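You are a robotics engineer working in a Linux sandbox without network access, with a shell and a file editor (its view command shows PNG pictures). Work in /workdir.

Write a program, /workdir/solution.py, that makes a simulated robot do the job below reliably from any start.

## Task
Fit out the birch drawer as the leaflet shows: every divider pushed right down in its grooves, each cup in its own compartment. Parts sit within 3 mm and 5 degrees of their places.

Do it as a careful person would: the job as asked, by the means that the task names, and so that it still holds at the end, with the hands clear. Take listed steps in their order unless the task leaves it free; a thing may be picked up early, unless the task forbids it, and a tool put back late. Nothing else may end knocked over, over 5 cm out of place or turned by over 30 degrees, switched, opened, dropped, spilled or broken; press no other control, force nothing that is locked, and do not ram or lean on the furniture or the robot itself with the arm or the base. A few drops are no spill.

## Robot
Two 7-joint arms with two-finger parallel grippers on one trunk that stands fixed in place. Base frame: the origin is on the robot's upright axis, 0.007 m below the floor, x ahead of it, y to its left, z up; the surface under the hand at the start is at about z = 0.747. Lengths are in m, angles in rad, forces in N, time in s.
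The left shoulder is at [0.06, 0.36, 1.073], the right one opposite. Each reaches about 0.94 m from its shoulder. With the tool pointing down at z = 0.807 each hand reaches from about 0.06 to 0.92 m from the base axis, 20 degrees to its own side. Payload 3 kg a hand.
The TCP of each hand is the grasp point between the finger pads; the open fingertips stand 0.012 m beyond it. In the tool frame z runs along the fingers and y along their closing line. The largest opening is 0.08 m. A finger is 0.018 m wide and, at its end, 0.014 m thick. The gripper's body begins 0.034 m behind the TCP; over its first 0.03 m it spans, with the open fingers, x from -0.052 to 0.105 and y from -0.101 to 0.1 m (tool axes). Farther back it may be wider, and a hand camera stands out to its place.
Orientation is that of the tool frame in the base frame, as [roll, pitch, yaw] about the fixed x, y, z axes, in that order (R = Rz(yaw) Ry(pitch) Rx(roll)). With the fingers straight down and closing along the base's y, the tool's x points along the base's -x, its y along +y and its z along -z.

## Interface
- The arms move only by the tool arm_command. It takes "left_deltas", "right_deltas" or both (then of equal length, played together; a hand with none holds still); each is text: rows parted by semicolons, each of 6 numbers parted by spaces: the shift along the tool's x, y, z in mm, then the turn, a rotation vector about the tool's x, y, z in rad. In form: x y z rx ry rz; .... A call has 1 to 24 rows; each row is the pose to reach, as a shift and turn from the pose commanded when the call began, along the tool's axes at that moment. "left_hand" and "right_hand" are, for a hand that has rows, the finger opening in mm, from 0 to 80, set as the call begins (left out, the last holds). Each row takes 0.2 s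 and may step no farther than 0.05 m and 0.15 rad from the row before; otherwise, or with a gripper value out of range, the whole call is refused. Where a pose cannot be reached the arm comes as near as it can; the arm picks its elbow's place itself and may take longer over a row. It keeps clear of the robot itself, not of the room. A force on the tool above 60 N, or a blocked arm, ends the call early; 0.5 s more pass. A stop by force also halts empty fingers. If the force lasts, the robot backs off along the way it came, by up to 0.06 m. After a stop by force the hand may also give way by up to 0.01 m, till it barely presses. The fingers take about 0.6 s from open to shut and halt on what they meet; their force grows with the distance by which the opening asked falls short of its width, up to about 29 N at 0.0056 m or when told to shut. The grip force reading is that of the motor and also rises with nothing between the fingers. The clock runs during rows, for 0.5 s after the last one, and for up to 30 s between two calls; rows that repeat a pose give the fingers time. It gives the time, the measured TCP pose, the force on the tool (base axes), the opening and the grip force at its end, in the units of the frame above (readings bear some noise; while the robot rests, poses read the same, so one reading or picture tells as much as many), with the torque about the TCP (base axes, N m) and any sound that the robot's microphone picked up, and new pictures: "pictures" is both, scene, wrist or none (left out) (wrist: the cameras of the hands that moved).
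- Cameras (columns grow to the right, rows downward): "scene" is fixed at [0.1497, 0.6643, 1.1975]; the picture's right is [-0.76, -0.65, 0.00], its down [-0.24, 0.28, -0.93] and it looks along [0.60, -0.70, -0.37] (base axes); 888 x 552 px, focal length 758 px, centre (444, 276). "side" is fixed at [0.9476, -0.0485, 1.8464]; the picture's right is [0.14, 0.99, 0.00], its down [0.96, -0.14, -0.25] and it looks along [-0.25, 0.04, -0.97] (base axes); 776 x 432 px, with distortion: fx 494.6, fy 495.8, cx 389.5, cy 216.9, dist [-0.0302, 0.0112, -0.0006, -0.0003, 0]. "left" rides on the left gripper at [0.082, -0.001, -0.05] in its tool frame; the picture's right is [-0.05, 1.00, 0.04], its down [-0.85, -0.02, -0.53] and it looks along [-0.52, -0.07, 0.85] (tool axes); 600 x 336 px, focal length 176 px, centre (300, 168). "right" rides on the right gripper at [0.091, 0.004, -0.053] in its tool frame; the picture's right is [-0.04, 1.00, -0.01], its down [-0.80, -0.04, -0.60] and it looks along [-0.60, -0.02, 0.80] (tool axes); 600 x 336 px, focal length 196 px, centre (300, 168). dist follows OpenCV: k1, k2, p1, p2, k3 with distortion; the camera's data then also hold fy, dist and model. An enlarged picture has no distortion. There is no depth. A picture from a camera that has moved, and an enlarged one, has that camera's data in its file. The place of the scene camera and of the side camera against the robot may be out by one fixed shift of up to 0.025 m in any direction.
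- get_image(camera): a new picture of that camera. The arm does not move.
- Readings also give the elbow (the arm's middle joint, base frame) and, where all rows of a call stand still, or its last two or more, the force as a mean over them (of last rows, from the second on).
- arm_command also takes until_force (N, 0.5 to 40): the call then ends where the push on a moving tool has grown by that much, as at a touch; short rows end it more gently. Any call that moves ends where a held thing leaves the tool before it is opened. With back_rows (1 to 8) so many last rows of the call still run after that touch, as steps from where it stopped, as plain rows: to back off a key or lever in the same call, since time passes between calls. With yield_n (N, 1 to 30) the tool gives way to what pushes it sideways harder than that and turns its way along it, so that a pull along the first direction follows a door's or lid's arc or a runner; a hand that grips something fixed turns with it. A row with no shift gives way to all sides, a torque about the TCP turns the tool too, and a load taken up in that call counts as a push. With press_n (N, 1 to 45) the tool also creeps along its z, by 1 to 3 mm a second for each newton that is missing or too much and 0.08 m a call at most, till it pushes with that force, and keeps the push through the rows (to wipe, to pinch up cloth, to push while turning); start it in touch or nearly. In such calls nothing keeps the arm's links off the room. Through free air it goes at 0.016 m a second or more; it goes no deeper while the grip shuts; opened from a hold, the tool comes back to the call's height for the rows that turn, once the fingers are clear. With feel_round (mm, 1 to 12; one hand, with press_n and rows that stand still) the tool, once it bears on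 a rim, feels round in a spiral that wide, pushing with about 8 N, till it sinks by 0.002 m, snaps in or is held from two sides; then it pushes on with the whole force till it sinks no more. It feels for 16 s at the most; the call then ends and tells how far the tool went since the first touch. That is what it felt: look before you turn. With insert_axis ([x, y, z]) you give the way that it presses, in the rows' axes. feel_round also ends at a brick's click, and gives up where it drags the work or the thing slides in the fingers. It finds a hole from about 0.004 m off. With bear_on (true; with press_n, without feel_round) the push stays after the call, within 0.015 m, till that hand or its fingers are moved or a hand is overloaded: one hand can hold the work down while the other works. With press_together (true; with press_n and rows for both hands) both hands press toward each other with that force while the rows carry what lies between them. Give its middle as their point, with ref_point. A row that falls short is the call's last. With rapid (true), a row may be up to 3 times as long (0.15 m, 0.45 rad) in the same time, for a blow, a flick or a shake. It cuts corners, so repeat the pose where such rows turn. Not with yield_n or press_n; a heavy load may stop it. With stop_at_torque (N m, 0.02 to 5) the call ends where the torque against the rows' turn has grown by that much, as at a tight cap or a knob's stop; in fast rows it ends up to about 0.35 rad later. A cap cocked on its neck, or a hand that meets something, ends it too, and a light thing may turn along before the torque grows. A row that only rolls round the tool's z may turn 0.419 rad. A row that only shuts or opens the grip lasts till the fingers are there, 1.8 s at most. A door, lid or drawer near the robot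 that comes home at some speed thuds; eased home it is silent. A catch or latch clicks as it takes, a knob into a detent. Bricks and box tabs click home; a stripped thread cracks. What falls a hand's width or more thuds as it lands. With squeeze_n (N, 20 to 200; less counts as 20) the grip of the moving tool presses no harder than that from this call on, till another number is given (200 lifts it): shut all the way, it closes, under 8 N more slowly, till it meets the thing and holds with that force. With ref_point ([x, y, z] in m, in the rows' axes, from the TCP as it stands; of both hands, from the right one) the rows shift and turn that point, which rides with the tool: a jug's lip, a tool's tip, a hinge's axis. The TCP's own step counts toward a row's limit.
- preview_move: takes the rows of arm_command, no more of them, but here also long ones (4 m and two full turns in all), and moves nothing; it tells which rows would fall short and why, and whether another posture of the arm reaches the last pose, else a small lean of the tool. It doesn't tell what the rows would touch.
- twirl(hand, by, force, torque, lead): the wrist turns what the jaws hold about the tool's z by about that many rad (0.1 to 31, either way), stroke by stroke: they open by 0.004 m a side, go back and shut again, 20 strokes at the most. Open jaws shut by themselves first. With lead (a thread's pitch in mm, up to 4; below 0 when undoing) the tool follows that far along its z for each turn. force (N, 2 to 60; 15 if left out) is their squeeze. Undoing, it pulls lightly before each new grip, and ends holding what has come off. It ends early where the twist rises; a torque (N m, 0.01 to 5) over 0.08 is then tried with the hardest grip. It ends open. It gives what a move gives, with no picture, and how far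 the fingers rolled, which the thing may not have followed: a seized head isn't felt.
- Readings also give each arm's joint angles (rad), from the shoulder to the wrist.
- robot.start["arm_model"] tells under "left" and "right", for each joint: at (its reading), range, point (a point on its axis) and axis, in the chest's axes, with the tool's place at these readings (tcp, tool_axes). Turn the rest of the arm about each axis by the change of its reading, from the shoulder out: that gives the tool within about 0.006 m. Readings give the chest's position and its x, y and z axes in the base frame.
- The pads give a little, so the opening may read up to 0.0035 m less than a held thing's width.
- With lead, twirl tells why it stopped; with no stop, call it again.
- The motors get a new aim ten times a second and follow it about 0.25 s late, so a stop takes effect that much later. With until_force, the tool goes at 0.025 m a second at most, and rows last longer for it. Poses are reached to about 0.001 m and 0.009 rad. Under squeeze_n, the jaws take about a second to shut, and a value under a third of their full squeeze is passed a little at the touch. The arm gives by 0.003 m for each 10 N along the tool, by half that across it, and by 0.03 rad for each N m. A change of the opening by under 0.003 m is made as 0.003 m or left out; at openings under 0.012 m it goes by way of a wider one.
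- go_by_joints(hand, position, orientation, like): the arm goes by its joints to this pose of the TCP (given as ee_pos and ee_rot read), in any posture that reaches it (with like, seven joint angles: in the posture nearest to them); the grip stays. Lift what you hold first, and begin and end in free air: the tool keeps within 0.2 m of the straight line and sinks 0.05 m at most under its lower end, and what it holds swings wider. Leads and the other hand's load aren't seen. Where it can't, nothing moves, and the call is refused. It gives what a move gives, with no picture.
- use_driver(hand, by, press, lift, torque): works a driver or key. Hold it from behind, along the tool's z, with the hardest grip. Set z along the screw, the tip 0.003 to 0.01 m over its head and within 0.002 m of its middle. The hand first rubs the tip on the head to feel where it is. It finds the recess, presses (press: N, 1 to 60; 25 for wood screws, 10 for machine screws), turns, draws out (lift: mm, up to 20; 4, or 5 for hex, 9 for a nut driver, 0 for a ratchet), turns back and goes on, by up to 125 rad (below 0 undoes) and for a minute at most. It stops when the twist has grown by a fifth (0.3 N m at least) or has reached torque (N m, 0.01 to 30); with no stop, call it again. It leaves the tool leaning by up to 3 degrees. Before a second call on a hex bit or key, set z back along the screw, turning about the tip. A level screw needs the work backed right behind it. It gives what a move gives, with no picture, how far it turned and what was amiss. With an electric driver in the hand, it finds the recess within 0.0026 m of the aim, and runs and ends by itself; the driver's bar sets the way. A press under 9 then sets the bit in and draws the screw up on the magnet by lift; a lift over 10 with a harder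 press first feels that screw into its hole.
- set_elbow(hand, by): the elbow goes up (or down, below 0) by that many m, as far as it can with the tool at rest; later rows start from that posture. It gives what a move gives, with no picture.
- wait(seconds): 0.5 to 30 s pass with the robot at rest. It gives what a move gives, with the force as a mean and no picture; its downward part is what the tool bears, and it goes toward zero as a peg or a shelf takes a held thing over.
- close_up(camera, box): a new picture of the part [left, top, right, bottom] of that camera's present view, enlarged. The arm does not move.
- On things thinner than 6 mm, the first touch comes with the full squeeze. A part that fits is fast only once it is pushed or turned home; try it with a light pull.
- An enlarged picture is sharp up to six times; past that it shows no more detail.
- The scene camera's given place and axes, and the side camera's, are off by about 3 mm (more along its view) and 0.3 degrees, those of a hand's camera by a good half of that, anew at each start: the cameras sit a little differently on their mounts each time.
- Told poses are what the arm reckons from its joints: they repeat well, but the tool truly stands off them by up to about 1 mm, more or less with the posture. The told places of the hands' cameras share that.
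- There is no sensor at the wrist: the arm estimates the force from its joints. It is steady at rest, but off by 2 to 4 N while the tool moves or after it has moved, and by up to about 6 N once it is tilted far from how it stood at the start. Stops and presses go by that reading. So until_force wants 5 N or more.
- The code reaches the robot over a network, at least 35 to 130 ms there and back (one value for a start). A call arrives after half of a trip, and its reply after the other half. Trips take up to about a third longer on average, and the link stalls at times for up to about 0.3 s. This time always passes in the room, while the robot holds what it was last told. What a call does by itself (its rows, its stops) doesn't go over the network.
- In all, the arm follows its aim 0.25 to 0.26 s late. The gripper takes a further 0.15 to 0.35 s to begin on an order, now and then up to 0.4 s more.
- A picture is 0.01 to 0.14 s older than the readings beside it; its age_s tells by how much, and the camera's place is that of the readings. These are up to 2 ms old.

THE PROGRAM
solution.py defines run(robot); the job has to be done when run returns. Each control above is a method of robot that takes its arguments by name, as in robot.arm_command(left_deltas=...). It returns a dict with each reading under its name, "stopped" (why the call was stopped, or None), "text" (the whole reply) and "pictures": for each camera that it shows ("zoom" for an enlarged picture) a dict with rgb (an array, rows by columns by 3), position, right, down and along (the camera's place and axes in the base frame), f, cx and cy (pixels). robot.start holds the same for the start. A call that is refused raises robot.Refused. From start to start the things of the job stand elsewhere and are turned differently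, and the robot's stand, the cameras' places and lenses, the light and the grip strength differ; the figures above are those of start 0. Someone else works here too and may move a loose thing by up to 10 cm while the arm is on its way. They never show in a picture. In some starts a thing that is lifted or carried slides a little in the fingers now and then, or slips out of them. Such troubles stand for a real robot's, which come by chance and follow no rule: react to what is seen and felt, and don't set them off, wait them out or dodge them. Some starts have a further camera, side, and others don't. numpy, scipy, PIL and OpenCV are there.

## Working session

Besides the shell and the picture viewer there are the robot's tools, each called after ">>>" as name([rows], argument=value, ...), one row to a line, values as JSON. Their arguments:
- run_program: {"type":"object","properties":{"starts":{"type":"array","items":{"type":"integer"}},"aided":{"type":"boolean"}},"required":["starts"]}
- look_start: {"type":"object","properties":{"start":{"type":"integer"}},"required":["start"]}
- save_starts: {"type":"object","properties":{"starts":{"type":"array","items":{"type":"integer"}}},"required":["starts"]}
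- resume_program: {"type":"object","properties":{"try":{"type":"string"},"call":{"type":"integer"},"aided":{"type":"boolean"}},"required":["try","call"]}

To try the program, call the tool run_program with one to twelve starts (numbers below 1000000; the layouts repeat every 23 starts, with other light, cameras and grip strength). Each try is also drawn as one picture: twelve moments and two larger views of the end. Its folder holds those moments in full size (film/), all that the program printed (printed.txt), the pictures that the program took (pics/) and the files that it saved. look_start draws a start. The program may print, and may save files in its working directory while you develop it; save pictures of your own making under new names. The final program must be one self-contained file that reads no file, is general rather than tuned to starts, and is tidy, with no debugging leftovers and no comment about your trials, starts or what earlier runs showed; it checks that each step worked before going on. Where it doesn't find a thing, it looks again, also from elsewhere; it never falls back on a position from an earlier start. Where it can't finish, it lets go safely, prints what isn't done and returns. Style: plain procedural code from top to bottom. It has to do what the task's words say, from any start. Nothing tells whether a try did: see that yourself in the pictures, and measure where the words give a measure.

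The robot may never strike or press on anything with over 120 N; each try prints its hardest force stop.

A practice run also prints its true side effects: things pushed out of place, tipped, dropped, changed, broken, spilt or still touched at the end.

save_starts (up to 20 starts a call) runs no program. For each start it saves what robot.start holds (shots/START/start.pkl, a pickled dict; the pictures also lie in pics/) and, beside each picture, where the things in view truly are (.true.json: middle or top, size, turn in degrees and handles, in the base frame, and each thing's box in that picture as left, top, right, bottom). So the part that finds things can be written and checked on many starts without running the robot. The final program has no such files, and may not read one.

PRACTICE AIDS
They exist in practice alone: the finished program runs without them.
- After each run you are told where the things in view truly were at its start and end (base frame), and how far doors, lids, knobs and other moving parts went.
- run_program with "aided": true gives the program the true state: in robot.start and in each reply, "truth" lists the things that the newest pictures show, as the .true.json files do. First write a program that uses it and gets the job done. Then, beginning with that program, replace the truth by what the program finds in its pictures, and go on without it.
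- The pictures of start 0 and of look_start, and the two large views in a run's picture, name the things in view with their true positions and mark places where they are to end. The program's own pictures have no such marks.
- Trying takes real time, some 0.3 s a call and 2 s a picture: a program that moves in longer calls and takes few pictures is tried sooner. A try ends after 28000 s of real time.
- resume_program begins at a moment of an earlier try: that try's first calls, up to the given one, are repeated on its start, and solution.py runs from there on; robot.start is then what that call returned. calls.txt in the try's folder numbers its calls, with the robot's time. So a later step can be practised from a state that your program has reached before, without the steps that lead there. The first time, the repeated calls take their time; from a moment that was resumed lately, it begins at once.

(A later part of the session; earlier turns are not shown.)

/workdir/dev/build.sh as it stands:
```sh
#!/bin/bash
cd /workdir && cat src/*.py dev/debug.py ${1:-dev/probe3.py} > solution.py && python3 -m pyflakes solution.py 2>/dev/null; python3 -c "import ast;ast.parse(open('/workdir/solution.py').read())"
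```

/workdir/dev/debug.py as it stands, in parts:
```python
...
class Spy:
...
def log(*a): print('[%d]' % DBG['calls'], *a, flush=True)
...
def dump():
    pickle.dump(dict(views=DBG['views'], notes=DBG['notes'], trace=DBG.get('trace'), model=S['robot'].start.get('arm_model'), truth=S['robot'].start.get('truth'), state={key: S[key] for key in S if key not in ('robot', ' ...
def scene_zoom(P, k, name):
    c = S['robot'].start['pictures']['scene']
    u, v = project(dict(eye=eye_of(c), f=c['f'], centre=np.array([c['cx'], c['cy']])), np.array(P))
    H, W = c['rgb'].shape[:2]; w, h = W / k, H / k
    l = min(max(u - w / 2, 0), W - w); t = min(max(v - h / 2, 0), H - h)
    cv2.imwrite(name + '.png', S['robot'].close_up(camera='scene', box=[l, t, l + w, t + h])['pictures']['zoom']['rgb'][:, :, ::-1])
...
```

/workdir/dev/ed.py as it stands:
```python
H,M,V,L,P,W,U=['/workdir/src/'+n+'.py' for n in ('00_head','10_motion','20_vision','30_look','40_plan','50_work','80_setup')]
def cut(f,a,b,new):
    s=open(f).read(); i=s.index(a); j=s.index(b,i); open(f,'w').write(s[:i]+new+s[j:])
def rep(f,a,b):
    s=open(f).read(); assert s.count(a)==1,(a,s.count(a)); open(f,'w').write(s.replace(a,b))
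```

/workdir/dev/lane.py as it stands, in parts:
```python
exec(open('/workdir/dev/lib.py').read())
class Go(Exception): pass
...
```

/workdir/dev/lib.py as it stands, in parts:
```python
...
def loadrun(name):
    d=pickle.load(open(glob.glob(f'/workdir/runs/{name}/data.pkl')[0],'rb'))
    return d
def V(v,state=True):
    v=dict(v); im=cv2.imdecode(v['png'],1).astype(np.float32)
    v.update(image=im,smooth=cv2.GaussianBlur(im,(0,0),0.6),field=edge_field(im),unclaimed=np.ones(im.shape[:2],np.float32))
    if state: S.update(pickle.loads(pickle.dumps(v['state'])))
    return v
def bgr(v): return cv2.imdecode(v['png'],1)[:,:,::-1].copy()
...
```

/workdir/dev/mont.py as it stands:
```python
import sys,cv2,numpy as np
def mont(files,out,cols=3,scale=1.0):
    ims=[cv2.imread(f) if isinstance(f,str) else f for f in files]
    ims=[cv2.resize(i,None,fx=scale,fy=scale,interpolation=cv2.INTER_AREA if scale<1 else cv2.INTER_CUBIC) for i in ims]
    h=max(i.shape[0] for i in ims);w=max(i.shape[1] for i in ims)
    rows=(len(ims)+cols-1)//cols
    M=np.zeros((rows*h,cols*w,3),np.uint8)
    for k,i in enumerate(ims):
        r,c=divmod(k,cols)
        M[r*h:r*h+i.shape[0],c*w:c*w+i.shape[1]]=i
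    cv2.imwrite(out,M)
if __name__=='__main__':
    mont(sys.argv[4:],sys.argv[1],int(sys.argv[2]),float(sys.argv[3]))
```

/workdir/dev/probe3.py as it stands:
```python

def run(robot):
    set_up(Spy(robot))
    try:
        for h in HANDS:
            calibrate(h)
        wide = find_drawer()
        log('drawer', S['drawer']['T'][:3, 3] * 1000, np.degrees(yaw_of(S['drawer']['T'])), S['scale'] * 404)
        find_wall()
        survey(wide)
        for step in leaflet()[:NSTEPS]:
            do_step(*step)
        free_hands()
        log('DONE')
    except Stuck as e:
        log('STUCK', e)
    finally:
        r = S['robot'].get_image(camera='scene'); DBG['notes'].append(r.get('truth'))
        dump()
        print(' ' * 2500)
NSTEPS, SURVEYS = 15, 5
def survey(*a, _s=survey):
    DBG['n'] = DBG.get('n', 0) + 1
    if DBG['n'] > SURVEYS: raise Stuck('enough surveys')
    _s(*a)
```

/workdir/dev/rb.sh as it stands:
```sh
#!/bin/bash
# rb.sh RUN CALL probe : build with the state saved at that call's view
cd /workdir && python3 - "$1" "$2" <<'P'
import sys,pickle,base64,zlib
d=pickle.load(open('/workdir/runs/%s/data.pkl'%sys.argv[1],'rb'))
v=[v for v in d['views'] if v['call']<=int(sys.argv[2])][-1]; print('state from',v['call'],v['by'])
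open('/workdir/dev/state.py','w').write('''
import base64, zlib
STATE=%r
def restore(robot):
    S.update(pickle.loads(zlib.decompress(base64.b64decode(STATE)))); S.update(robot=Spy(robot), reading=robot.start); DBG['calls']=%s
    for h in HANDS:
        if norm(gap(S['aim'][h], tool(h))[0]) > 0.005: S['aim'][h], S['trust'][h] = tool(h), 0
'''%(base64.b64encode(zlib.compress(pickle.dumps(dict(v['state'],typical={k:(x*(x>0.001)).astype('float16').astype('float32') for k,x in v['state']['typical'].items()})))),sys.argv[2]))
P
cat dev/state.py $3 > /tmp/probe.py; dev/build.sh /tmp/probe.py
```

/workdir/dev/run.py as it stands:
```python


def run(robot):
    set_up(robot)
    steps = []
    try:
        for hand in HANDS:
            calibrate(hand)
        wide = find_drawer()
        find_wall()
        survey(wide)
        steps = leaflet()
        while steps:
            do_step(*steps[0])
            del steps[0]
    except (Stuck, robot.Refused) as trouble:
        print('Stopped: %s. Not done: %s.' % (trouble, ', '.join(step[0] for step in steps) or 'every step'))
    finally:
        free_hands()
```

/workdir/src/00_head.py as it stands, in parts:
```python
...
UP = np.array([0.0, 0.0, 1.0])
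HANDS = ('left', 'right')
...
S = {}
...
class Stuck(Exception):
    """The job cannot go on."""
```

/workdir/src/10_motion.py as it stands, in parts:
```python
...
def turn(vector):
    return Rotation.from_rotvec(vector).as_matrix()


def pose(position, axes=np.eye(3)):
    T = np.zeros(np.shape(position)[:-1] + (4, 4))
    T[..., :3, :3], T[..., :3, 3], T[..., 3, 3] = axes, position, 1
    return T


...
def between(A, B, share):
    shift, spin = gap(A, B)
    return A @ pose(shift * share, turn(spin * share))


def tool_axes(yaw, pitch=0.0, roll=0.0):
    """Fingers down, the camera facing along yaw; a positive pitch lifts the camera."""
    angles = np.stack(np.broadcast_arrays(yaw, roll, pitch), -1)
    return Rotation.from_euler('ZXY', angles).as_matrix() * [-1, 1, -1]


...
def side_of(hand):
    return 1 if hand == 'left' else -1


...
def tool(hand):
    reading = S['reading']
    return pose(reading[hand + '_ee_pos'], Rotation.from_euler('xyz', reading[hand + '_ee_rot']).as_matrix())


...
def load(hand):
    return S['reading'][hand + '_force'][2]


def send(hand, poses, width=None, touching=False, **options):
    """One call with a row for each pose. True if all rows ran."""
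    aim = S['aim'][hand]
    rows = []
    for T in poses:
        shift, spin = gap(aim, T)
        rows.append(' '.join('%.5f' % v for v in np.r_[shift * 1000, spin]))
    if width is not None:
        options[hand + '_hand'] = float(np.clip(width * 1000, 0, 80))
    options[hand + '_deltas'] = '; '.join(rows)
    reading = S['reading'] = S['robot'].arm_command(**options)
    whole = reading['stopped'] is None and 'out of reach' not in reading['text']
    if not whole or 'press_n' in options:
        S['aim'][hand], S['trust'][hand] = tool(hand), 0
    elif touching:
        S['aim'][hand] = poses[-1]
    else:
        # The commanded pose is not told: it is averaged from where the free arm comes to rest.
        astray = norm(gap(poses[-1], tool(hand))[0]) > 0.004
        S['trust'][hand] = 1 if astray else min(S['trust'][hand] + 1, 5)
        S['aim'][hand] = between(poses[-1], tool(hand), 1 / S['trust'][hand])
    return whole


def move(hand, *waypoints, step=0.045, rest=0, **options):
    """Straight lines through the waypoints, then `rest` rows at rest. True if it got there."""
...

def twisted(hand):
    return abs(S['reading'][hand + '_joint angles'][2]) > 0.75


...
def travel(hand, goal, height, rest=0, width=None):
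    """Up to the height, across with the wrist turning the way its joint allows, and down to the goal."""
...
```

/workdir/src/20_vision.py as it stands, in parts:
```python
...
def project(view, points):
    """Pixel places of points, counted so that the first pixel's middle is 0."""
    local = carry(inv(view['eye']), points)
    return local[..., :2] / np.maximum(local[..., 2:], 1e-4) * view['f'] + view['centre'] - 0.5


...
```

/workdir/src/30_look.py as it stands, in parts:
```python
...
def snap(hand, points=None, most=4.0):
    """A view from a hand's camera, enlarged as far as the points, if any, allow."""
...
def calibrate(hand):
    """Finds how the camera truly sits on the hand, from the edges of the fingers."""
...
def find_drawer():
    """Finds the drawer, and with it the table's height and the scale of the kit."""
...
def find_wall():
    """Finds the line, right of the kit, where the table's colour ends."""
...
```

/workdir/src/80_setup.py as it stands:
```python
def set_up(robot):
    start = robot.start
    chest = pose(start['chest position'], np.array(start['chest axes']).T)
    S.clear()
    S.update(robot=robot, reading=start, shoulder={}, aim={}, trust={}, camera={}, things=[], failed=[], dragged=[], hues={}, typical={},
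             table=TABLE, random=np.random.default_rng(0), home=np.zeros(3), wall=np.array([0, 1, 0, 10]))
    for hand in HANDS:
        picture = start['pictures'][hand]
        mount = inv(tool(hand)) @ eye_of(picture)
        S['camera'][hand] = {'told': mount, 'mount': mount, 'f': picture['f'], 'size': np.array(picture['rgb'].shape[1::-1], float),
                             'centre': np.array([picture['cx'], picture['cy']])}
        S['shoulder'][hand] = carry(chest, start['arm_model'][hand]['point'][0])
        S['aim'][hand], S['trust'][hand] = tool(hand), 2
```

View /workdir/dev/a.png

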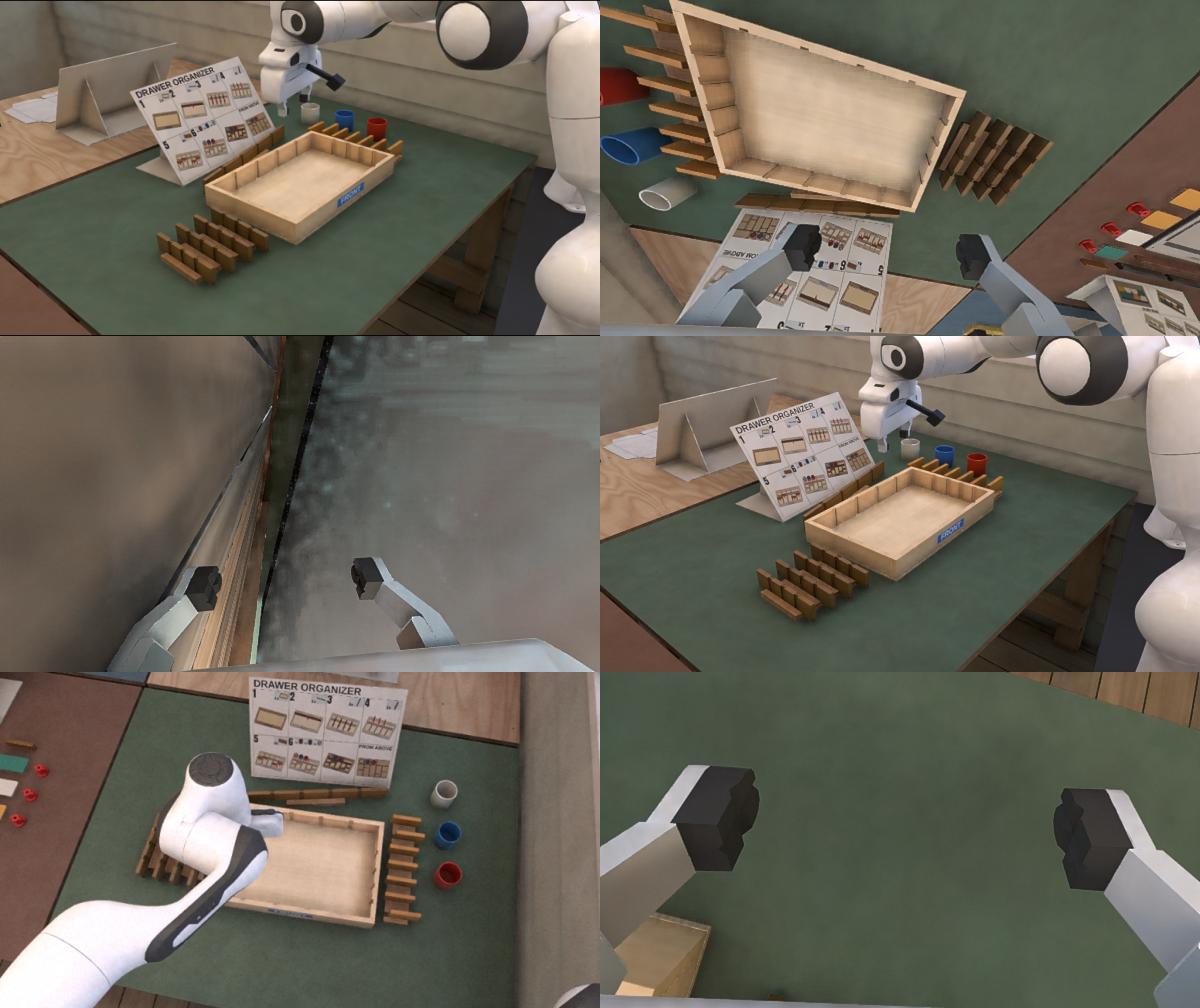

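```bash
cd /workdir; cat > dev/sp.py <<'E'
import glob,json,numpy as np,re,sys
seen={}
for f in glob.glob('/workdir/runs/*/pics/000_right.json')+glob.glob('/workdir/shots/*/pics/*right.json'):
    if 'true' in f: continue
    s=int(re.search(r'(?:start|shots/)(\d+)',f).group(1))
    try: seen.setdefault(s,(json.load(open(f)),json.load(open(f.replace('right','left')))))
    except Exception: pass
k=[x for x in next(iter(seen.values()))[0] if 'pos' in x][0]
by={}
for s,(r,l) in sorted(seen.items()): by.setdefault(s%23,[]).append((s,np.array(r[k]),np.array(l[k])))
np.set_printoptions(precision=2,suppress=True)
for m,v in sorted(by.items()):
    R=np.array([x[1] for x in v]); L=np.array([x[2] for x in v])
    print(m,len(v),'R',R.min(0),R.max(0),'L',L.min(0),L.max(0),[(s,r) for s,r,l in v if r[1]<-0.55])
E
python3 dev/sp.py
```

```text
0 11 R [ 0.34 -0.36  1.08] [ 0.51 -0.27  1.14] L [0.39 0.07 1.06] [0.59 0.2  1.15] []
1 11 R [ 0.29 -0.92  1.05] [ 0.47 -0.33  1.14] L [0.32 0.04 1.04] [0.58 0.12 1.15] [(231, array([ 0.29, -0.92,  1.05]))]
2 11 R [ 0.31 -0.41  1.05] [ 0.48 -0.32  1.16] L [0.32 0.04 1.05] [0.55 0.14 1.14] []
3 11 R [ 0.3  -0.43  1.04] [ 0.45 -0.28  1.14] L [0.32 0.02 1.04] [0.59 0.13 1.14] []
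4 11 R [ 0.27 -0.56  1.04] [ 0.39 -0.41  1.14] L [ 0.37 -0.06  1.04] [0.45 0.48 1.14] [(96, array([ 0.3 , -0.55,  1.05])), (119, array([ 0.29, -0.56,  1.04]))]
5 9 R [ 0.3  -0.92  1.06] [ 0.48 -0.34  1.13] L [0.32 0.01 1.05] [0.56 0.12 1.15] [(28, array([ 0.3 , -0.92,  1.07]))]
6 8 R [ 0.35 -0.43  1.06] [ 0.49 -0.29  1.13] L [0.32 0.05 1.06] [0.57 0.17 1.15] []
7 9 R [ 0.37 -0.87  1.06] [ 0.51 -0.27  1.11] L [0.44 0.12 1.07] [0.56 0.2  1.15] [(53, array([ 0.37, -0.87,  1.08]))]
8 8 R [ 0.38 -0.38  1.05] [ 0.51 -0.29  1.15] L [0.4  0.06 1.05] [0.58 0.18 1.15] []
9 7 R [ 0.3  -0.4   1.08] [ 0.43 -0.3   1.13] L [0.32 0.03 1.05] [0.39 0.08 1.15] []
10 8 R [ 0.32 -0.47  1.05] [ 0.46 -0.33  1.13] L [0.32 0.04 1.04] [0.52 0.14 1.13] []
11 10 R [ 0.36 -0.36  1.08] [ 0.53 -0.26  1.16] L [0.4  0.11 1.09] [0.59 0.21 1.14] []
```

```bash
cd /workdir; ls shots/28/pics shots/53/pics 2>/dev/null | head -30; ls -d runs/*_start28 runs/*_start53 2>/dev/null; cat runs/050_start231/pics/000_side.json | tr -d ' \n' | cut -c1-500; echo; cat runs/050_start231/pics/000_scene.json | tr -d ' \n' | cut -c1-400; echo; grep -h "\] wall" runs/048_start208/printed.txt; python3 - <<'E'
import cv2,glob,sys
sys.path.insert(0,'/workdir/dev')
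from mont import mont
fs=['/workdir/runs/050_start231/pics/000_side.png']+glob.glob('/workdir/shots/28/pics/*side.png')+glob.glob('/workdir/shots/53/pics/*side.png')+glob.glob('/workdir/shots/28/pics/*right.png')+glob.glob('/workdir/shots/53/pics/*right.png')
print(fs)
mont([cv2.resize(cv2.imread(f),(776,432)) for f in fs[:4]],'/workdir/dev/a.png',2)
E
```

```text
shots/28/pics:
000_left.json
000_left.png
000_left.true.json
000_right.json
000_right.png
000_right.true.json
000_scene.json
000_scene.png
000_scene.true.json
000_side.json
000_side.png
000_side.true.json

shots/53/pics:
000_left.json
000_left.png
000_left.true.json
000_right.json
000_right.png
000_right.true.json
000_scene.json
000_scene.png
000_scene.true.json
000_side.json
000_side.png
000_side.true.json
{"position":[0.2849,-0.0703,1.9514],"right":[-0.0293,-0.9996,0.0],"down":[-0.9275,0.0272,-0.3729],"along":[0.3727,-0.0109,-0.9279],"f":583.2,"cx":393.3,"cy":216.9,"fy":584.2,"dist":[-0.0224,-0.0043,0.0007,-0.0,0],"model":"radial","age_s":0.082}

{"position":[0.1842,0.9552,1.4729],"right":[-0.8911,-0.4539,0.0],"down":[-0.2253,0.4423,-0.8681],"along":[0.394,-0.7735,-0.4964],"f":758.3,"cx":444.0,"cy":276.0,"age_s":0.099}

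[13] wall -13.0 0.606 0.17 0.04
['/workdir/runs/050_start231/pics/000_side.png', '/workdir/shots/28/pics/000_side.png', '/workdir/shots/53/pics/000_side.png', '/workdir/shots/28/pics/000_right.png', '/workdir/shots/53/pics/000_right.png']
```

View /workdir/dev/a.png

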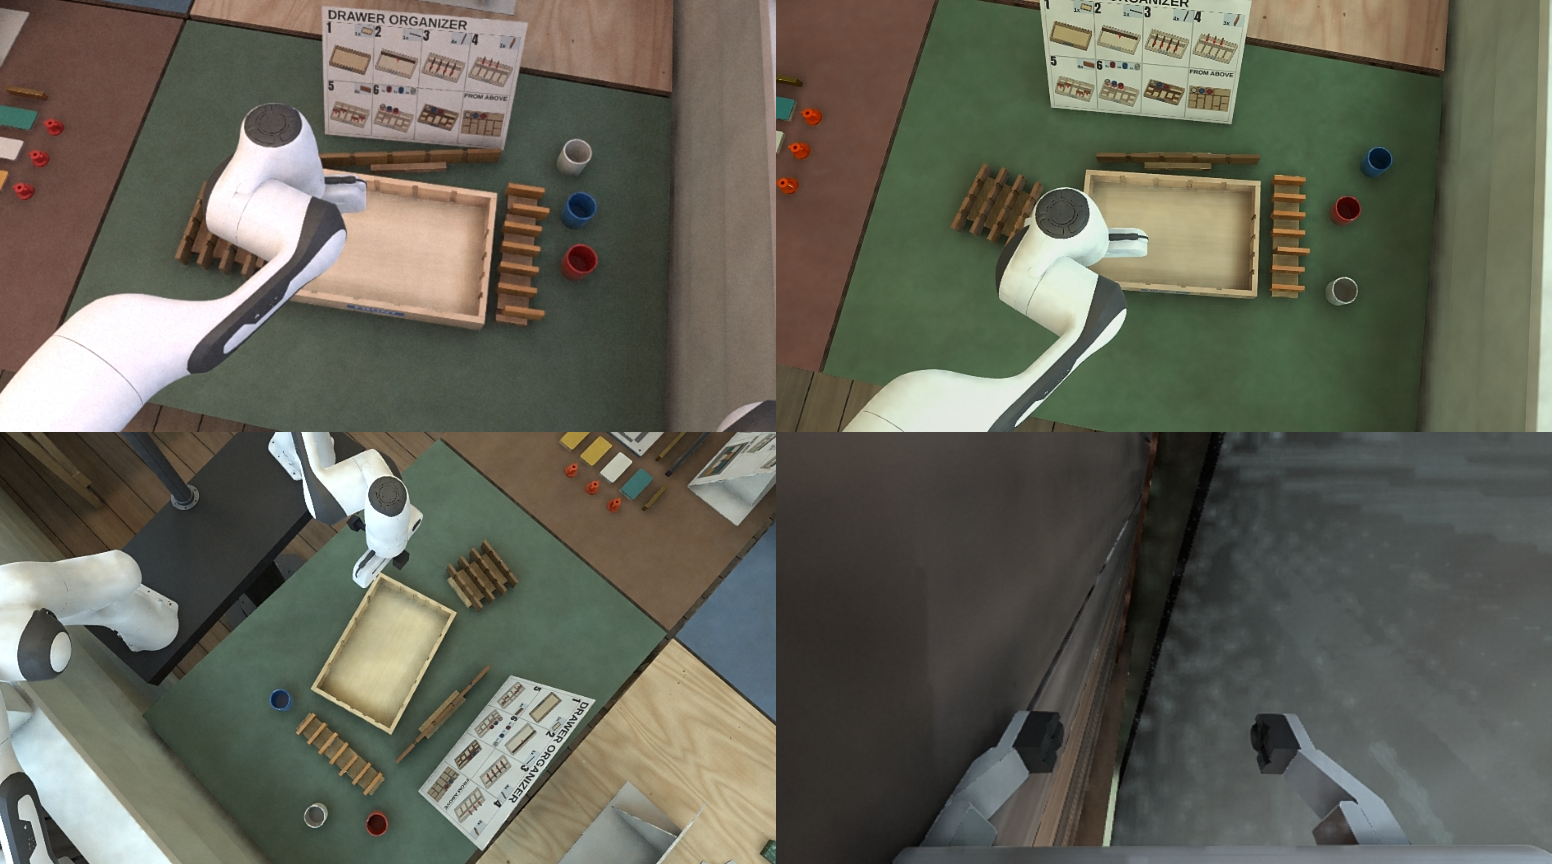

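```bash
cd /workdir; python3 - <<'E'
import json,numpy as np
def ray(c,u,v): return np.array(c['along'])+(u-c['cx'])/c['f']*np.array(c['right'])+(v-c['cy'])/c['f']*np.array(c['down'])
for s,foot,top in ((28,[(668,80),(646,340)],[(763,60),(762,400)]),(53,[(145,285),(275,425)],[(10,265),(165,420)])):
    c=json.load(open(f'/workdir/shots/{s}/pics/000_side.json')); o=np.array(c['position'])
    F=[o+ray(c,*p)*(0.742-o[2])/ray(c,*p)[2] for p in foot]; n=np.cross(F[1]-F[0],[0,0,1])
    print(s,np.round(F,3),[np.round(o+ray(c,*p)*((F[0]-o)@n)/(ray(c,*p)@n),3) for p in top])
E
cat > dev/probe14.py <<'E'

def run(robot):
    set_up(Spy(robot))
    log(tool('right')[:3, 3], S['reading']['right_joint angles'])
    travel('left', pose([0.5, 0.1, 1.15], tool_axes(-1.57, -0.6)), 1.1, rest=2)
    move('left', pose([0.5, 0.05, 1.25], tool_axes(-1.57, -1.0)), rest=2); snap('left')
    scene_zoom([0.4, -0.6, 1.2], 1.01, 'sc')
    dump()
E
dev/build.sh dev/probe14.py
```

```text
28 [[ 1.07  -0.761  0.742]
 [ 0.472 -0.63   0.742]] [array([ 0.923, -0.729,  1.112]), array([ 0.38 , -0.61 ,  1.144])]
53 [[ 0.238 -0.551  0.742]
 [ 0.781 -0.591  0.742]] [array([ 0.232, -0.55 ,  1.223]), array([ 0.632, -0.58 ,  1.173])]
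```

>>> run_program(starts=[53], aided=true)

```text
start 53: the program ran to its end; ended at 7 s after 5 calls; force stops 0; side effects: none; picture: runs/051_start53/film.png
truly, at the start (base frame, m): birch drawer middle [0.644, 0.011, 0.779], turned 100.0 degrees; long drawer rail middle [0.88, -0.02, 0.777], turned 84.0 degrees; grooved divider middle [0.738, 0.433, 0.777], turned 164.0 degrees; grooved divider middle [0.726, 0.392, 0.777], turned 164.0 degrees; grooved divider middle [0.714, 0.35, 0.777], turned 164.0 degrees; grooved divider middle [0.703, 0.308, 0.777], turned 164.0 degrees; short divider middle [0.606, -0.283, 0.777], turned -91.0 degrees; short divider middle [0.646, -0.284, 0.777], turned -91.0 degrees; short divider middle [0.686, -0.284, 0.777], turned -91.0 degrees; short divider middle [0.727, -0.285, 0.777], turned -91.0 degrees; short divider middle [0.767, -0.292, 0.777], turned -93.0 degrees; short divider middle [0.807, -0.286, 0.777], turned -91.0 degrees; short divider middle [0.848, -0.287, 0.777], turned -91.0 degrees; white organizer cup middle [0.783, -0.445, 0.779], turned -82.0 degrees; blue organizer cup middle [0.509, -0.278, 0.779], turned 130.0 degrees; red organizer cup middle [0.92, -0.358, 0.779], turned -57.0 degrees
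truly, at the end (base frame, m): birch drawer middle [0.644, 0.011, 0.779], turned 100.0 degrees; long drawer rail middle [0.88, -0.02, 0.777], turned 84.0 degrees; grooved divider middle [0.738, 0.433, 0.777], turned 164.0 degrees; grooved divider middle [0.726, 0.392, 0.777], turned 164.0 degrees; grooved divider middle [0.714, 0.35, 0.777], turned 164.0 degrees; grooved divider middle [0.703, 0.308, 0.777], turned 164.0 degrees; short divider middle [0.606, -0.283, 0.777], turned -91.0 degrees; short divider middle [0.646, -0.284, 0.777], turned -91.0 degrees; short divider middle [0.686, -0.284, 0.777], turned -91.0 degrees; short divider middle [0.727, -0.285, 0.777], turned -91.0 degrees; short divider middle [0.767, -0.292, 0.777], turned -93.0 degrees; short divider middle [0.807, -0.286, 0.777], turned -91.0 degrees; short divider middle [0.848, -0.287, 0.777], turned -91.0 degrees; white organizer cup middle [0.783, -0.445, 0.779], turned -82.0 degrees; blue organizer cup middle [0.509, -0.278, 0.779], turned 130.0 degrees; red organizer cup middle [0.92, -0.358, 0.779], turned -57.0 degrees
[0] [ 0.46 -0.87  1.02] [-0.419, 0.412, -0.564, 1.702, 0.243, 1.098, -1.054]
```

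```bash
cd /workdir; ls runs/051_start53/pics; python3 - <<'E'
exec(open('/workdir/dev/lib.py').read())
d=loadrun('051_start53'); v=V(d['views'][0]); im=cv2.resize(bgr(d['views'][0]),None,fx=2,fy=2,interpolation=cv2.INTER_CUBIC)
for z in np.arange(0.75,1.8,0.1):
    for x in (0.0,0.3,0.7,1.0):
        u,w=(project(v,np.array([x,-0.55-0.074*(x-0.238),z]))+.5)*2; cv2.circle(im,(int(u),int(w)),2,(0,0,255),-1)
        if x==1.0: cv2.putText(im,'%.2f'%z,(int(u)+4,int(w)+4),0,0.45,(0,0,255))
cv2.imwrite('/workdir/dev/a.png',im)
E
```

```text
000_left.json
000_left.png
000_right.json
000_right.png
000_scene.json
000_scene.png
000_side.json
000_side.png
005_left.json
005_left.png
006_zoom.json
006_zoom.png
```

View /workdir/dev/a.png

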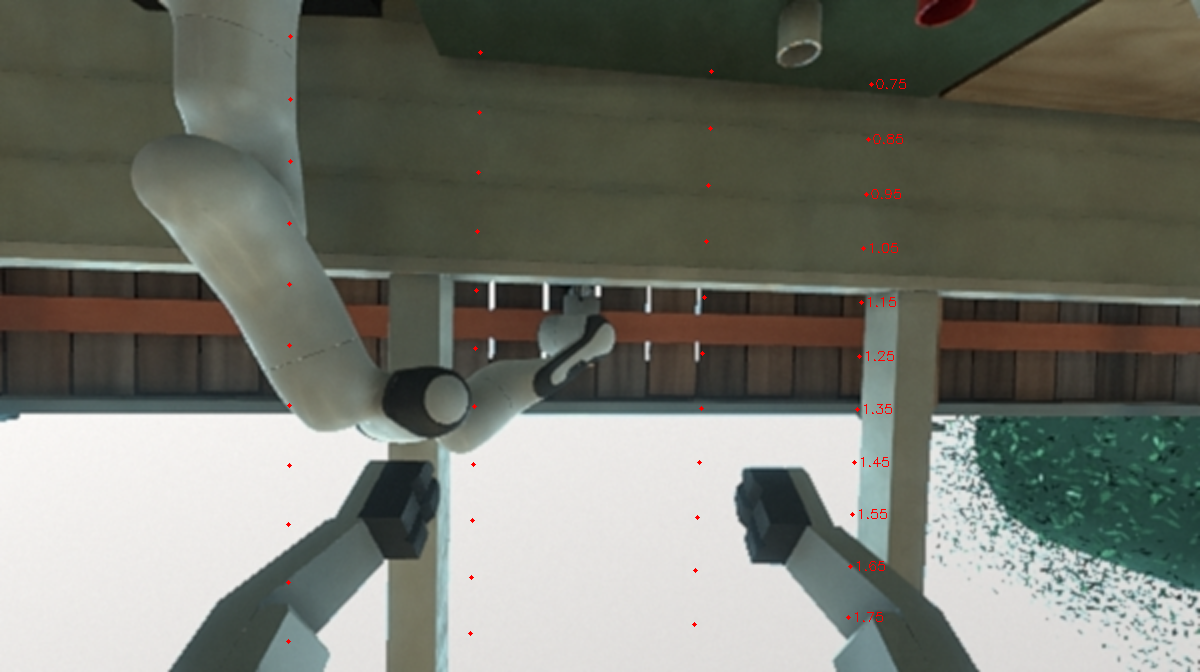

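```bash
cd /workdir; cat > /tmp/e.py <<'E'
exec(open('/workdir/dev/ed.py').read())
rep(M,'''def twisted(hand):''','''def come_in(hand):
    """A hand that starts far out to its side may hang beyond a low wall: it rises, and feels its way round to the front."""
    start, shoulder = tool(hand), S['shoulder'][hand] * [1, 1, 0]
    x, y, _ = start[:3, 3] - shoulder
    if side_of(hand) * y < 0.25:
        return
    for height in S['table'] + np.array([0.46, 0.52, 0.58]):
        arc = [pose(shoulder + turn(UP * yaw) @ [np.hypot(x, y) + 0.02, 0, height], start[:3, :3]) for yaw in np.linspace(np.arctan2(y, x), 0, 6)]
        if move(hand, *arc, until_force=15):
            return
    raise Stuck('the %s hand cannot be brought to the table' % hand)


def twisted(hand):''')
rep(M,'''    whole = reading['stopped'] is None and 'out of reach' not in reading['text']
''','''    whole = reading['stopped'] is None and 'out of reach' not in reading['text']
    S['overloads'][hand] = (S['overloads'][hand] + 1) * ('passed its limit' in reading['text'])
''')
rep(M,'''        S['aim'][hand] = between(poses[-1], tool(hand), 1 / S['trust'][hand])
''','''        S['aim'][hand] = between(poses[-1], tool(hand), 1 / S['trust'][hand])
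    if S['overloads'][hand] == 3:
        raise Stuck('the %s arm is caught on something' % hand)
''')
rep(U,"trust={}, camera={},","trust={}, overloads={}, camera={},")
rep(U,"S['aim'][hand], S['trust'][hand] = tool(hand), 2","S['aim'][hand], S['trust'][hand], S['overloads'][hand] = tool(hand), 2, 0")
rep(U," dragged=[], hues={}, typical={},\n             table"," dragged=[],\n             hues={}, typical={}, table")
rep('/workdir/dev/run.py',"            calibrate(hand)","            come_in(hand)\n            calibrate(hand)")
rep('/workdir/dev/probe3.py',"            calibrate(h)","            come_in(h); calibrate(h)")
E
python3 /tmp/e.py; sed -i "s/S.update(robot=Spy(robot), reading=robot.start)/S.update(robot=Spy(robot), reading=robot.start, overloads=dict(left=0, right=0))/" dev/rb.sh
cat > dev/probe14.py <<'E'

def run(robot):
    set_up(Spy(robot))
    for h in HANDS:
        come_in(h); log(tool(h)[:3, 3], S['reading'][h + '_elbow']); calibrate(h)
    find_drawer(); find_wall()
    dump()
E
dev/build.sh dev/probe14.py
```

```text
(no output)
```

>>> run_program(starts=[28,53,231], aided=true)

```text
start 28: the program ran to its end; ended at 64 s after 15 calls; force stops 0; side effects: none; picture: runs/052_start28/film.png
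truly, at the start (base frame, m): birch drawer middle [0.7, -0.107, 0.773], turned -95.0 degrees; long drawer rail middle [0.871, -0.131, 0.771], turned 88.0 degrees; grooved divider middle [0.792, 0.325, 0.771], turned 156.0 degrees; grooved divider middle [0.782, 0.284, 0.771], turned 156.0 degrees; grooved divider middle [0.764, 0.245, 0.771], turned 156.0 degrees; grooved divider middle [0.747, 0.207, 0.771], turned 156.0 degrees; short divider middle [0.578, -0.351, 0.771], turned -95.0 degrees; short divider middle [0.617, -0.355, 0.771], turned -95.0 degrees; short divider middle [0.657, -0.369, 0.771], turned -95.0 degrees; short divider middle [0.696, -0.362, 0.771], turned -95.0 degrees; short divider middle [0.735, -0.366, 0.771], turned -95.0 degrees; short divider middle [0.774, -0.369, 0.771], turned -95.0 degrees; short divider middle [0.813, -0.373, 0.771], turned -95.0 degrees; white organizer cup middle [0.568, -0.466, 0.773], turned -83.0 degrees; blue organizer cup middle [0.85, -0.571, 0.773], turned -155.0 degrees; red organizer cup middle [0.741, -0.49, 0.773], turned -115.0 degrees
truly, at the end (base frame, m): birch drawer middle [0.7, -0.107, 0.773], turned -95.0 degrees; long drawer rail middle [0.871, -0.131, 0.771], turned 88.0 degrees; grooved divider middle [0.792, 0.325, 0.771], turned 156.0 degrees; grooved divider middle [0.782, 0.284, 0.771], turned 156.0 degrees; grooved divider middle [0.764, 0.245, 0.771], turned 156.0 degrees; grooved divider middle [0.747, 0.207, 0.771], turned 156.0 degrees; short divider middle [0.578, -0.351, 0.771], turned -95.0 degrees; short divider middle [0.617, -0.355, 0.771], turned -95.0 degrees; short divider middle [0.657, -0.369, 0.771], turned -95.0 degrees; short divider middle [0.696, -0.362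, 0.771], turned -95.0 degrees; short divider middle [0.735, -0.366, 0.771], turned -95.0 degrees; short divider middle [0.774, -0.369, 0.771], turned -95.0 degrees; short divider middle [0.813, -0.373, 0.771], turned -95.0 degrees; white organizer cup middle [0.568, -0.466, 0.773], turned -83.0 degrees; blue organizer cup middle [0.85, -0.571, 0.773], turned -155.0 degrees; red organizer cup middle [0.741, -0.49, 0.773], turned -115.0 degrees
[0] [0.63 0.03 1.  ] [0.23, 0.2699, 1.3371]
[2] calib left 0.967741935483871 [-1.85  1.03  0.15  0.27 -0.77  0.63]
[4] [ 0.73 -0.36  1.21] [0.2632, -0.332, 1.328]
[6] calib right 0.9791666666666666 [-0.41 -1.12 -2.01  0.34 -0.2  -0.67]
[15] wall -11.5 0.573 0.22 0.03

start 53: the program crashed; ended at 16 s after 5 calls; force stops 0; side effects: none; picture: runs/052_start53/film.png
truly, at the start (base frame, m): birch drawer middle [0.644, 0.011, 0.779], turned 100.0 degrees; long drawer rail middle [0.88, -0.02, 0.777], turned 84.0 degrees; grooved divider middle [0.738, 0.433, 0.777], turned 164.0 degrees; grooved divider middle [0.726, 0.392, 0.777], turned 164.0 degrees; grooved divider middle [0.714, 0.35, 0.777], turned 164.0 degrees; grooved divider middle [0.703, 0.308, 0.777], turned 164.0 degrees; short divider middle [0.606, -0.283, 0.777], turned -91.0 degrees; short divider middle [0.646, -0.284, 0.777], turned -91.0 degrees; short divider middle [0.686, -0.284, 0.777], turned -91.0 degrees; short divider middle [0.727, -0.285, 0.777], turned -91.0 degrees; short divider middle [0.767, -0.292, 0.777], turned -93.0 degrees; short divider middle [0.807, -0.286, 0.777], turned -91.0 degrees; short divider middle [0.848, -0.287, 0.777], turned -91.0 degrees; white organizer cup middle [0.783, -0.445, 0.779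], turned -82.0 degrees; blue organizer cup middle [0.509, -0.278, 0.779], turned 130.0 degrees; red organizer cup middle [0.92, -0.358, 0.779], turned -57.0 degrees
truly, at the end (base frame, m): birch drawer middle [0.644, 0.011, 0.779], turned 100.0 degrees; long drawer rail middle [0.88, -0.02, 0.777], turned 84.0 degrees; grooved divider middle [0.738, 0.433, 0.777], turned 164.0 degrees; grooved divider middle [0.726, 0.392, 0.777], turned 164.0 degrees; grooved divider middle [0.714, 0.35, 0.777], turned 164.0 degrees; grooved divider middle [0.703, 0.308, 0.777], turned 164.0 degrees; short divider middle [0.606, -0.283, 0.777], turned -91.0 degrees; short divider middle [0.646, -0.284, 0.777], turned -91.0 degrees; short divider middle [0.686, -0.284, 0.777], turned -91.0 degrees; short divider middle [0.727, -0.285, 0.777], turned -91.0 degrees; short divider middle [0.767, -0.292, 0.777], turned -93.0 degrees; short divider middle [0.807, -0.286, 0.777], turned -91.0 degrees; short divider middle [0.848, -0.287, 0.777], turned -91.0 degrees; white organizer cup middle [0.783, -0.445, 0.779], turned -82.0 degrees; blue organizer cup middle [0.509, -0.278, 0.779], turned 130.0 degrees; red organizer cup middle [0.92, -0.358, 0.779], turned -57.0 degrees
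[0] [0.54 0.14 1.04] [0.1271, 0.3291, 1.3911]
[2] calib left 0.9479166666666666 [-1.47  0.3  -1.7  -0.35 -1.18  2.86]
[3] REPLY stopped in row 6 (right hand): the arm was blocked (forearm on something outside); the commanded pose is now the measured one the right forearm leant on something, up to 51 N | stopped in row 6 (right hand): the arm was blocked (forearm on something outside); the commanded pose is now the measured one
[4] REPLY stopped in row 1 (right hand): the arm was blocked (forearm on something outside); the commanded pose is now the measured one the right forearm leant on something, up to 60 N | stopped in row 1 (right hand): the arm was blocked (forearm on something outside); the commanded pose is now the measured one
[5] REPLY stopped in row 1 (right hand): the arm was blocked (forearm on something outside); the commanded pose is now the measured one the right forearm leant on something, up to 15 N | stopped in row 1 (right hand): the arm was blocked (forearm on something outside); the commanded pose is now the measured one
Traceback (most recent call last):
  File "solution.py", line 1907, in run
    come_in(h); log(tool(h)[:3, 3], S['reading'][h + '_elbow']); calibrate(h)
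    ~~~~~~~^^^
  File "solution.py", line 232, in come_in
    raise Stuck('the %s hand cannot be brought to the table' % hand)
<run_path>.Stuck: the right hand cannot be brought to the table

start 231: the program ran to its end; ended at 64 s after 15 calls; force stops 0; side effects: none; picture: runs/052_start231/film.png
truly, at the start (base frame, m): birch drawer middle [0.692, -0.081, 0.772], turned -101.0 degrees; long drawer rail middle [0.9, -0.136, 0.77], turned 90.0 degrees; grooved divider middle [0.757, 0.333, 0.77], turned 165.0 degrees; grooved divider middle [0.745, 0.286, 0.77], turned 165.0 degrees; grooved divider middle [0.732, 0.239, 0.77], turned 165.0 degrees; grooved divider middle [0.719, 0.192, 0.77], turned 165.0 degrees; short divider middle [0.538, -0.353, 0.77], turned -100.0 degrees; short divider middle [0.585, -0.344, 0.77], turned -101.0 degrees; short divider middle [0.629, -0.353, 0.77], turned -101.0 degrees; short divider middle [0.674, -0.362, 0.77], turned -101.0 degrees; short divider middle [0.718, -0.371, 0.77], turned -101.0 degrees; short divider middle [0.759, -0.393, 0.77], turned -101.0 degrees; short divider middle [0.807, -0.389, 0.77], turned -101.0 degrees; white organizer cup middle [0.885, -0.509, 0.773], turned -124.0 degrees; blue organizer cup middle [0.756, -0.498, 0.773], turned -47.0 degrees; red organizer cup middle [0.638, -0.481, 0.773], turned -141.0 degrees
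truly, at the end (base frame, m): birch drawer middle [0.692, -0.081, 0.772], turned -101.0 degrees; long drawer rail middle [0.9, -0.136, 0.77], turned 90.0 degrees; grooved divider middle [0.757, 0.333, 0.77], turned 165.0 degrees; grooved divider middle [0.745, 0.286, 0.77], turned 165.0 degrees; grooved divider middle [0.732, 0.239, 0.77], turned 165.0 degrees; grooved divider middle [0.719, 0.192, 0.77], turned 165.0 degrees; short divider middle [0.538, -0.353, 0.77], turned -100.0 degrees; short divider middle [0.585, -0.344, 0.77], turned -101.0 degrees; short divider middle [0.629, -0.353, 0.77], turned -101.0 degrees; short divider middle [0.674, -0.362, 0.77], turned -101.0 degrees; short divider middle [0.718, -0.371, 0.77], turned -101.0 degrees; short divider middle [0.759, -0.393, 0.77], turned -101.0 degrees; short divider middle [0.807, -0.389, 0.77], turned -101.0 degrees; white organizer cup middle [0.885, -0.509, 0.773], turned -124.0 degrees; blue organizer cup middle [0.756, -0.498, 0.773], turned -47.0 degrees; red organizer cup middle [0.638, -0.481, 0.773], turned -141.0 degrees
[0] [0.65 0.05 1.06] [0.2348, 0.2741, 1.3348]
[2] calib left 0.9666666666666667 [-1.24  1.08  0.07 -0.78 -1.04  0.27]
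[4] [ 0.73 -0.36  1.21] [0.2622, -0.3311, 1.328]
[6] calib right 1.0 [-1.66 -0.6   2.36 -0.14  2.85  3.29]
[15] wall -12.5 0.603 0.19 0.04
```

>>> save_starts(starts=[2301,2324,2347,2370,2305,2328,2351,2374,2307,2330,2353,2376,2300,2323,2346,2311,2334,2357,2303,2326])

```text
shots/2301: start.pkl, pics/000_scene.true.json, pics/000_right.true.json, pics/000_left.true.json, pics/000_side.true.json
shots/2324: start.pkl, pics/000_scene.true.json, pics/000_right.true.json, pics/000_left.true.json, pics/000_side.true.json
shots/2347: start.pkl, pics/000_scene.true.json, pics/000_right.true.json, pics/000_left.true.json, pics/000_side.true.json
shots/2370: start.pkl, pics/000_scene.true.json, pics/000_right.true.json, pics/000_left.true.json, pics/000_side.true.json
shots/2305: start.pkl, pics/000_scene.true.json, pics/000_right.true.json, pics/000_left.true.json, pics/000_side.true.json
shots/2328: start.pkl, pics/000_scene.true.json, pics/000_right.true.json, pics/000_left.true.json, pics/000_side.true.json
shots/2351: start.pkl, pics/000_scene.true.json, pics/000_right.true.json, pics/000_left.true.json, pics/000_side.true.json
shots/2374: start.pkl, pics/000_scene.true.json, pics/000_right.true.json, pics/000_left.true.json, pics/000_side.true.json
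shots/2307: start.pkl, pics/000_scene.true.json, pics/000_right.true.json, pics/000_left.true.json, pics/000_side.true.json
shots/2330: start.pkl, pics/000_scene.true.json, pics/000_right.true.json, pics/000_left.true.json, pics/000_side.true.json
shots/2353: start.pkl, pics/000_scene.true.json, pics/000_right.true.json, pics/000_left.true.json, pics/000_side.true.json
shots/2376: start.pkl, pics/000_scene.true.json, pics/000_right.true.json, pics/000_left.true.json, pics/000_side.true.json
shots/2300: start.pkl, pics/000_scene.true.json, pics/000_right.true.json, pics/000_left.true.json, pics/000_side.true.json
shots/2323: start.pkl, pics/000_scene.true.json, pics/000_right.true.json, pics/000_left.true.json, pics/000_side.true.json
shots/2346: start.pkl, pics/000_scene.true.json, pics/000_right.true.json, pics/000_left.true.json, pics/000_side.true.json
shots/2311: start.pkl, pics/000_scene.true.json, pics/000_right.true.json, pics/000_left.true.json, pics/000_side.true.json
shots/2334: start.pkl, pics/000_scene.true.json, pics/000_right.true.json, pics/000_left.true.json, pics/000_side.true.json
shots/2357: start.pkl, pics/000_scene.true.json, pics/000_right.true.json, pics/000_left.true.json, pics/000_side.true.json
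shots/2303: start.pkl, pics/000_scene.true.json, pics/000_right.true.json, pics/000_left.true.json, pics/000_side.true.json
shots/2326: start.pkl, pics/000_scene.true.json, pics/000_right.true.json, pics/000_left.true.json, pics/000_side.true.json
```

```bash
cd /workdir; python3 dev/sp.py | grep -o '\[(.*' ; cat > /tmp/e.py <<'E'
exec(open('/workdir/dev/ed.py').read())
cut(M,'def come_in(hand):','def twisted(','''def come_in(hand):
    """A hand that starts far out to its side may hang beyond a low wall: it rises, and feels its way round to the front, elbow first."""
    start, shoulder = tool(hand), S['shoulder'][hand] * [1, 1, 0]
    x, y, _ = start[:3, 3] + [0.07, 0, 0] - shoulder
    if side_of(hand) * y < 0.25:
        return
    arc = [pose(shoulder + turn(UP * yaw) @ [np.hypot(x, y), 0, S['table'] + 0.45], start[:3, :3]) for yaw in np.linspace(np.arctan2(y, x), 0, 6)]
    S['reading'] = S['robot'].set_elbow(hand=hand, by=-0.04)
    for goal in arc:
        move(hand, goal, until_force=15)
        if S['reading']['stopped']:
            raise Stuck('the %s hand cannot be brought to the table' % hand)


''')
rep(M,"('passed its limit' in reading['text'])","any(word in reading['text'] for word in ('passed its limit', 'was blocked'))")
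E
python3 /tmp/e.py; dev/build.sh dev/probe14.py
```

```text
[(231, array([ 0.29, -0.92,  1.05]))]
[(96, array([ 0.3 , -0.55,  1.05])), (119, array([ 0.29, -0.56,  1.04]))]
[(28, array([ 0.3 , -0.92,  1.07]))]
[(53, array([ 0.37, -0.87,  1.08])), (2376, array([ 0.38, -0.87,  1.09]))]
```

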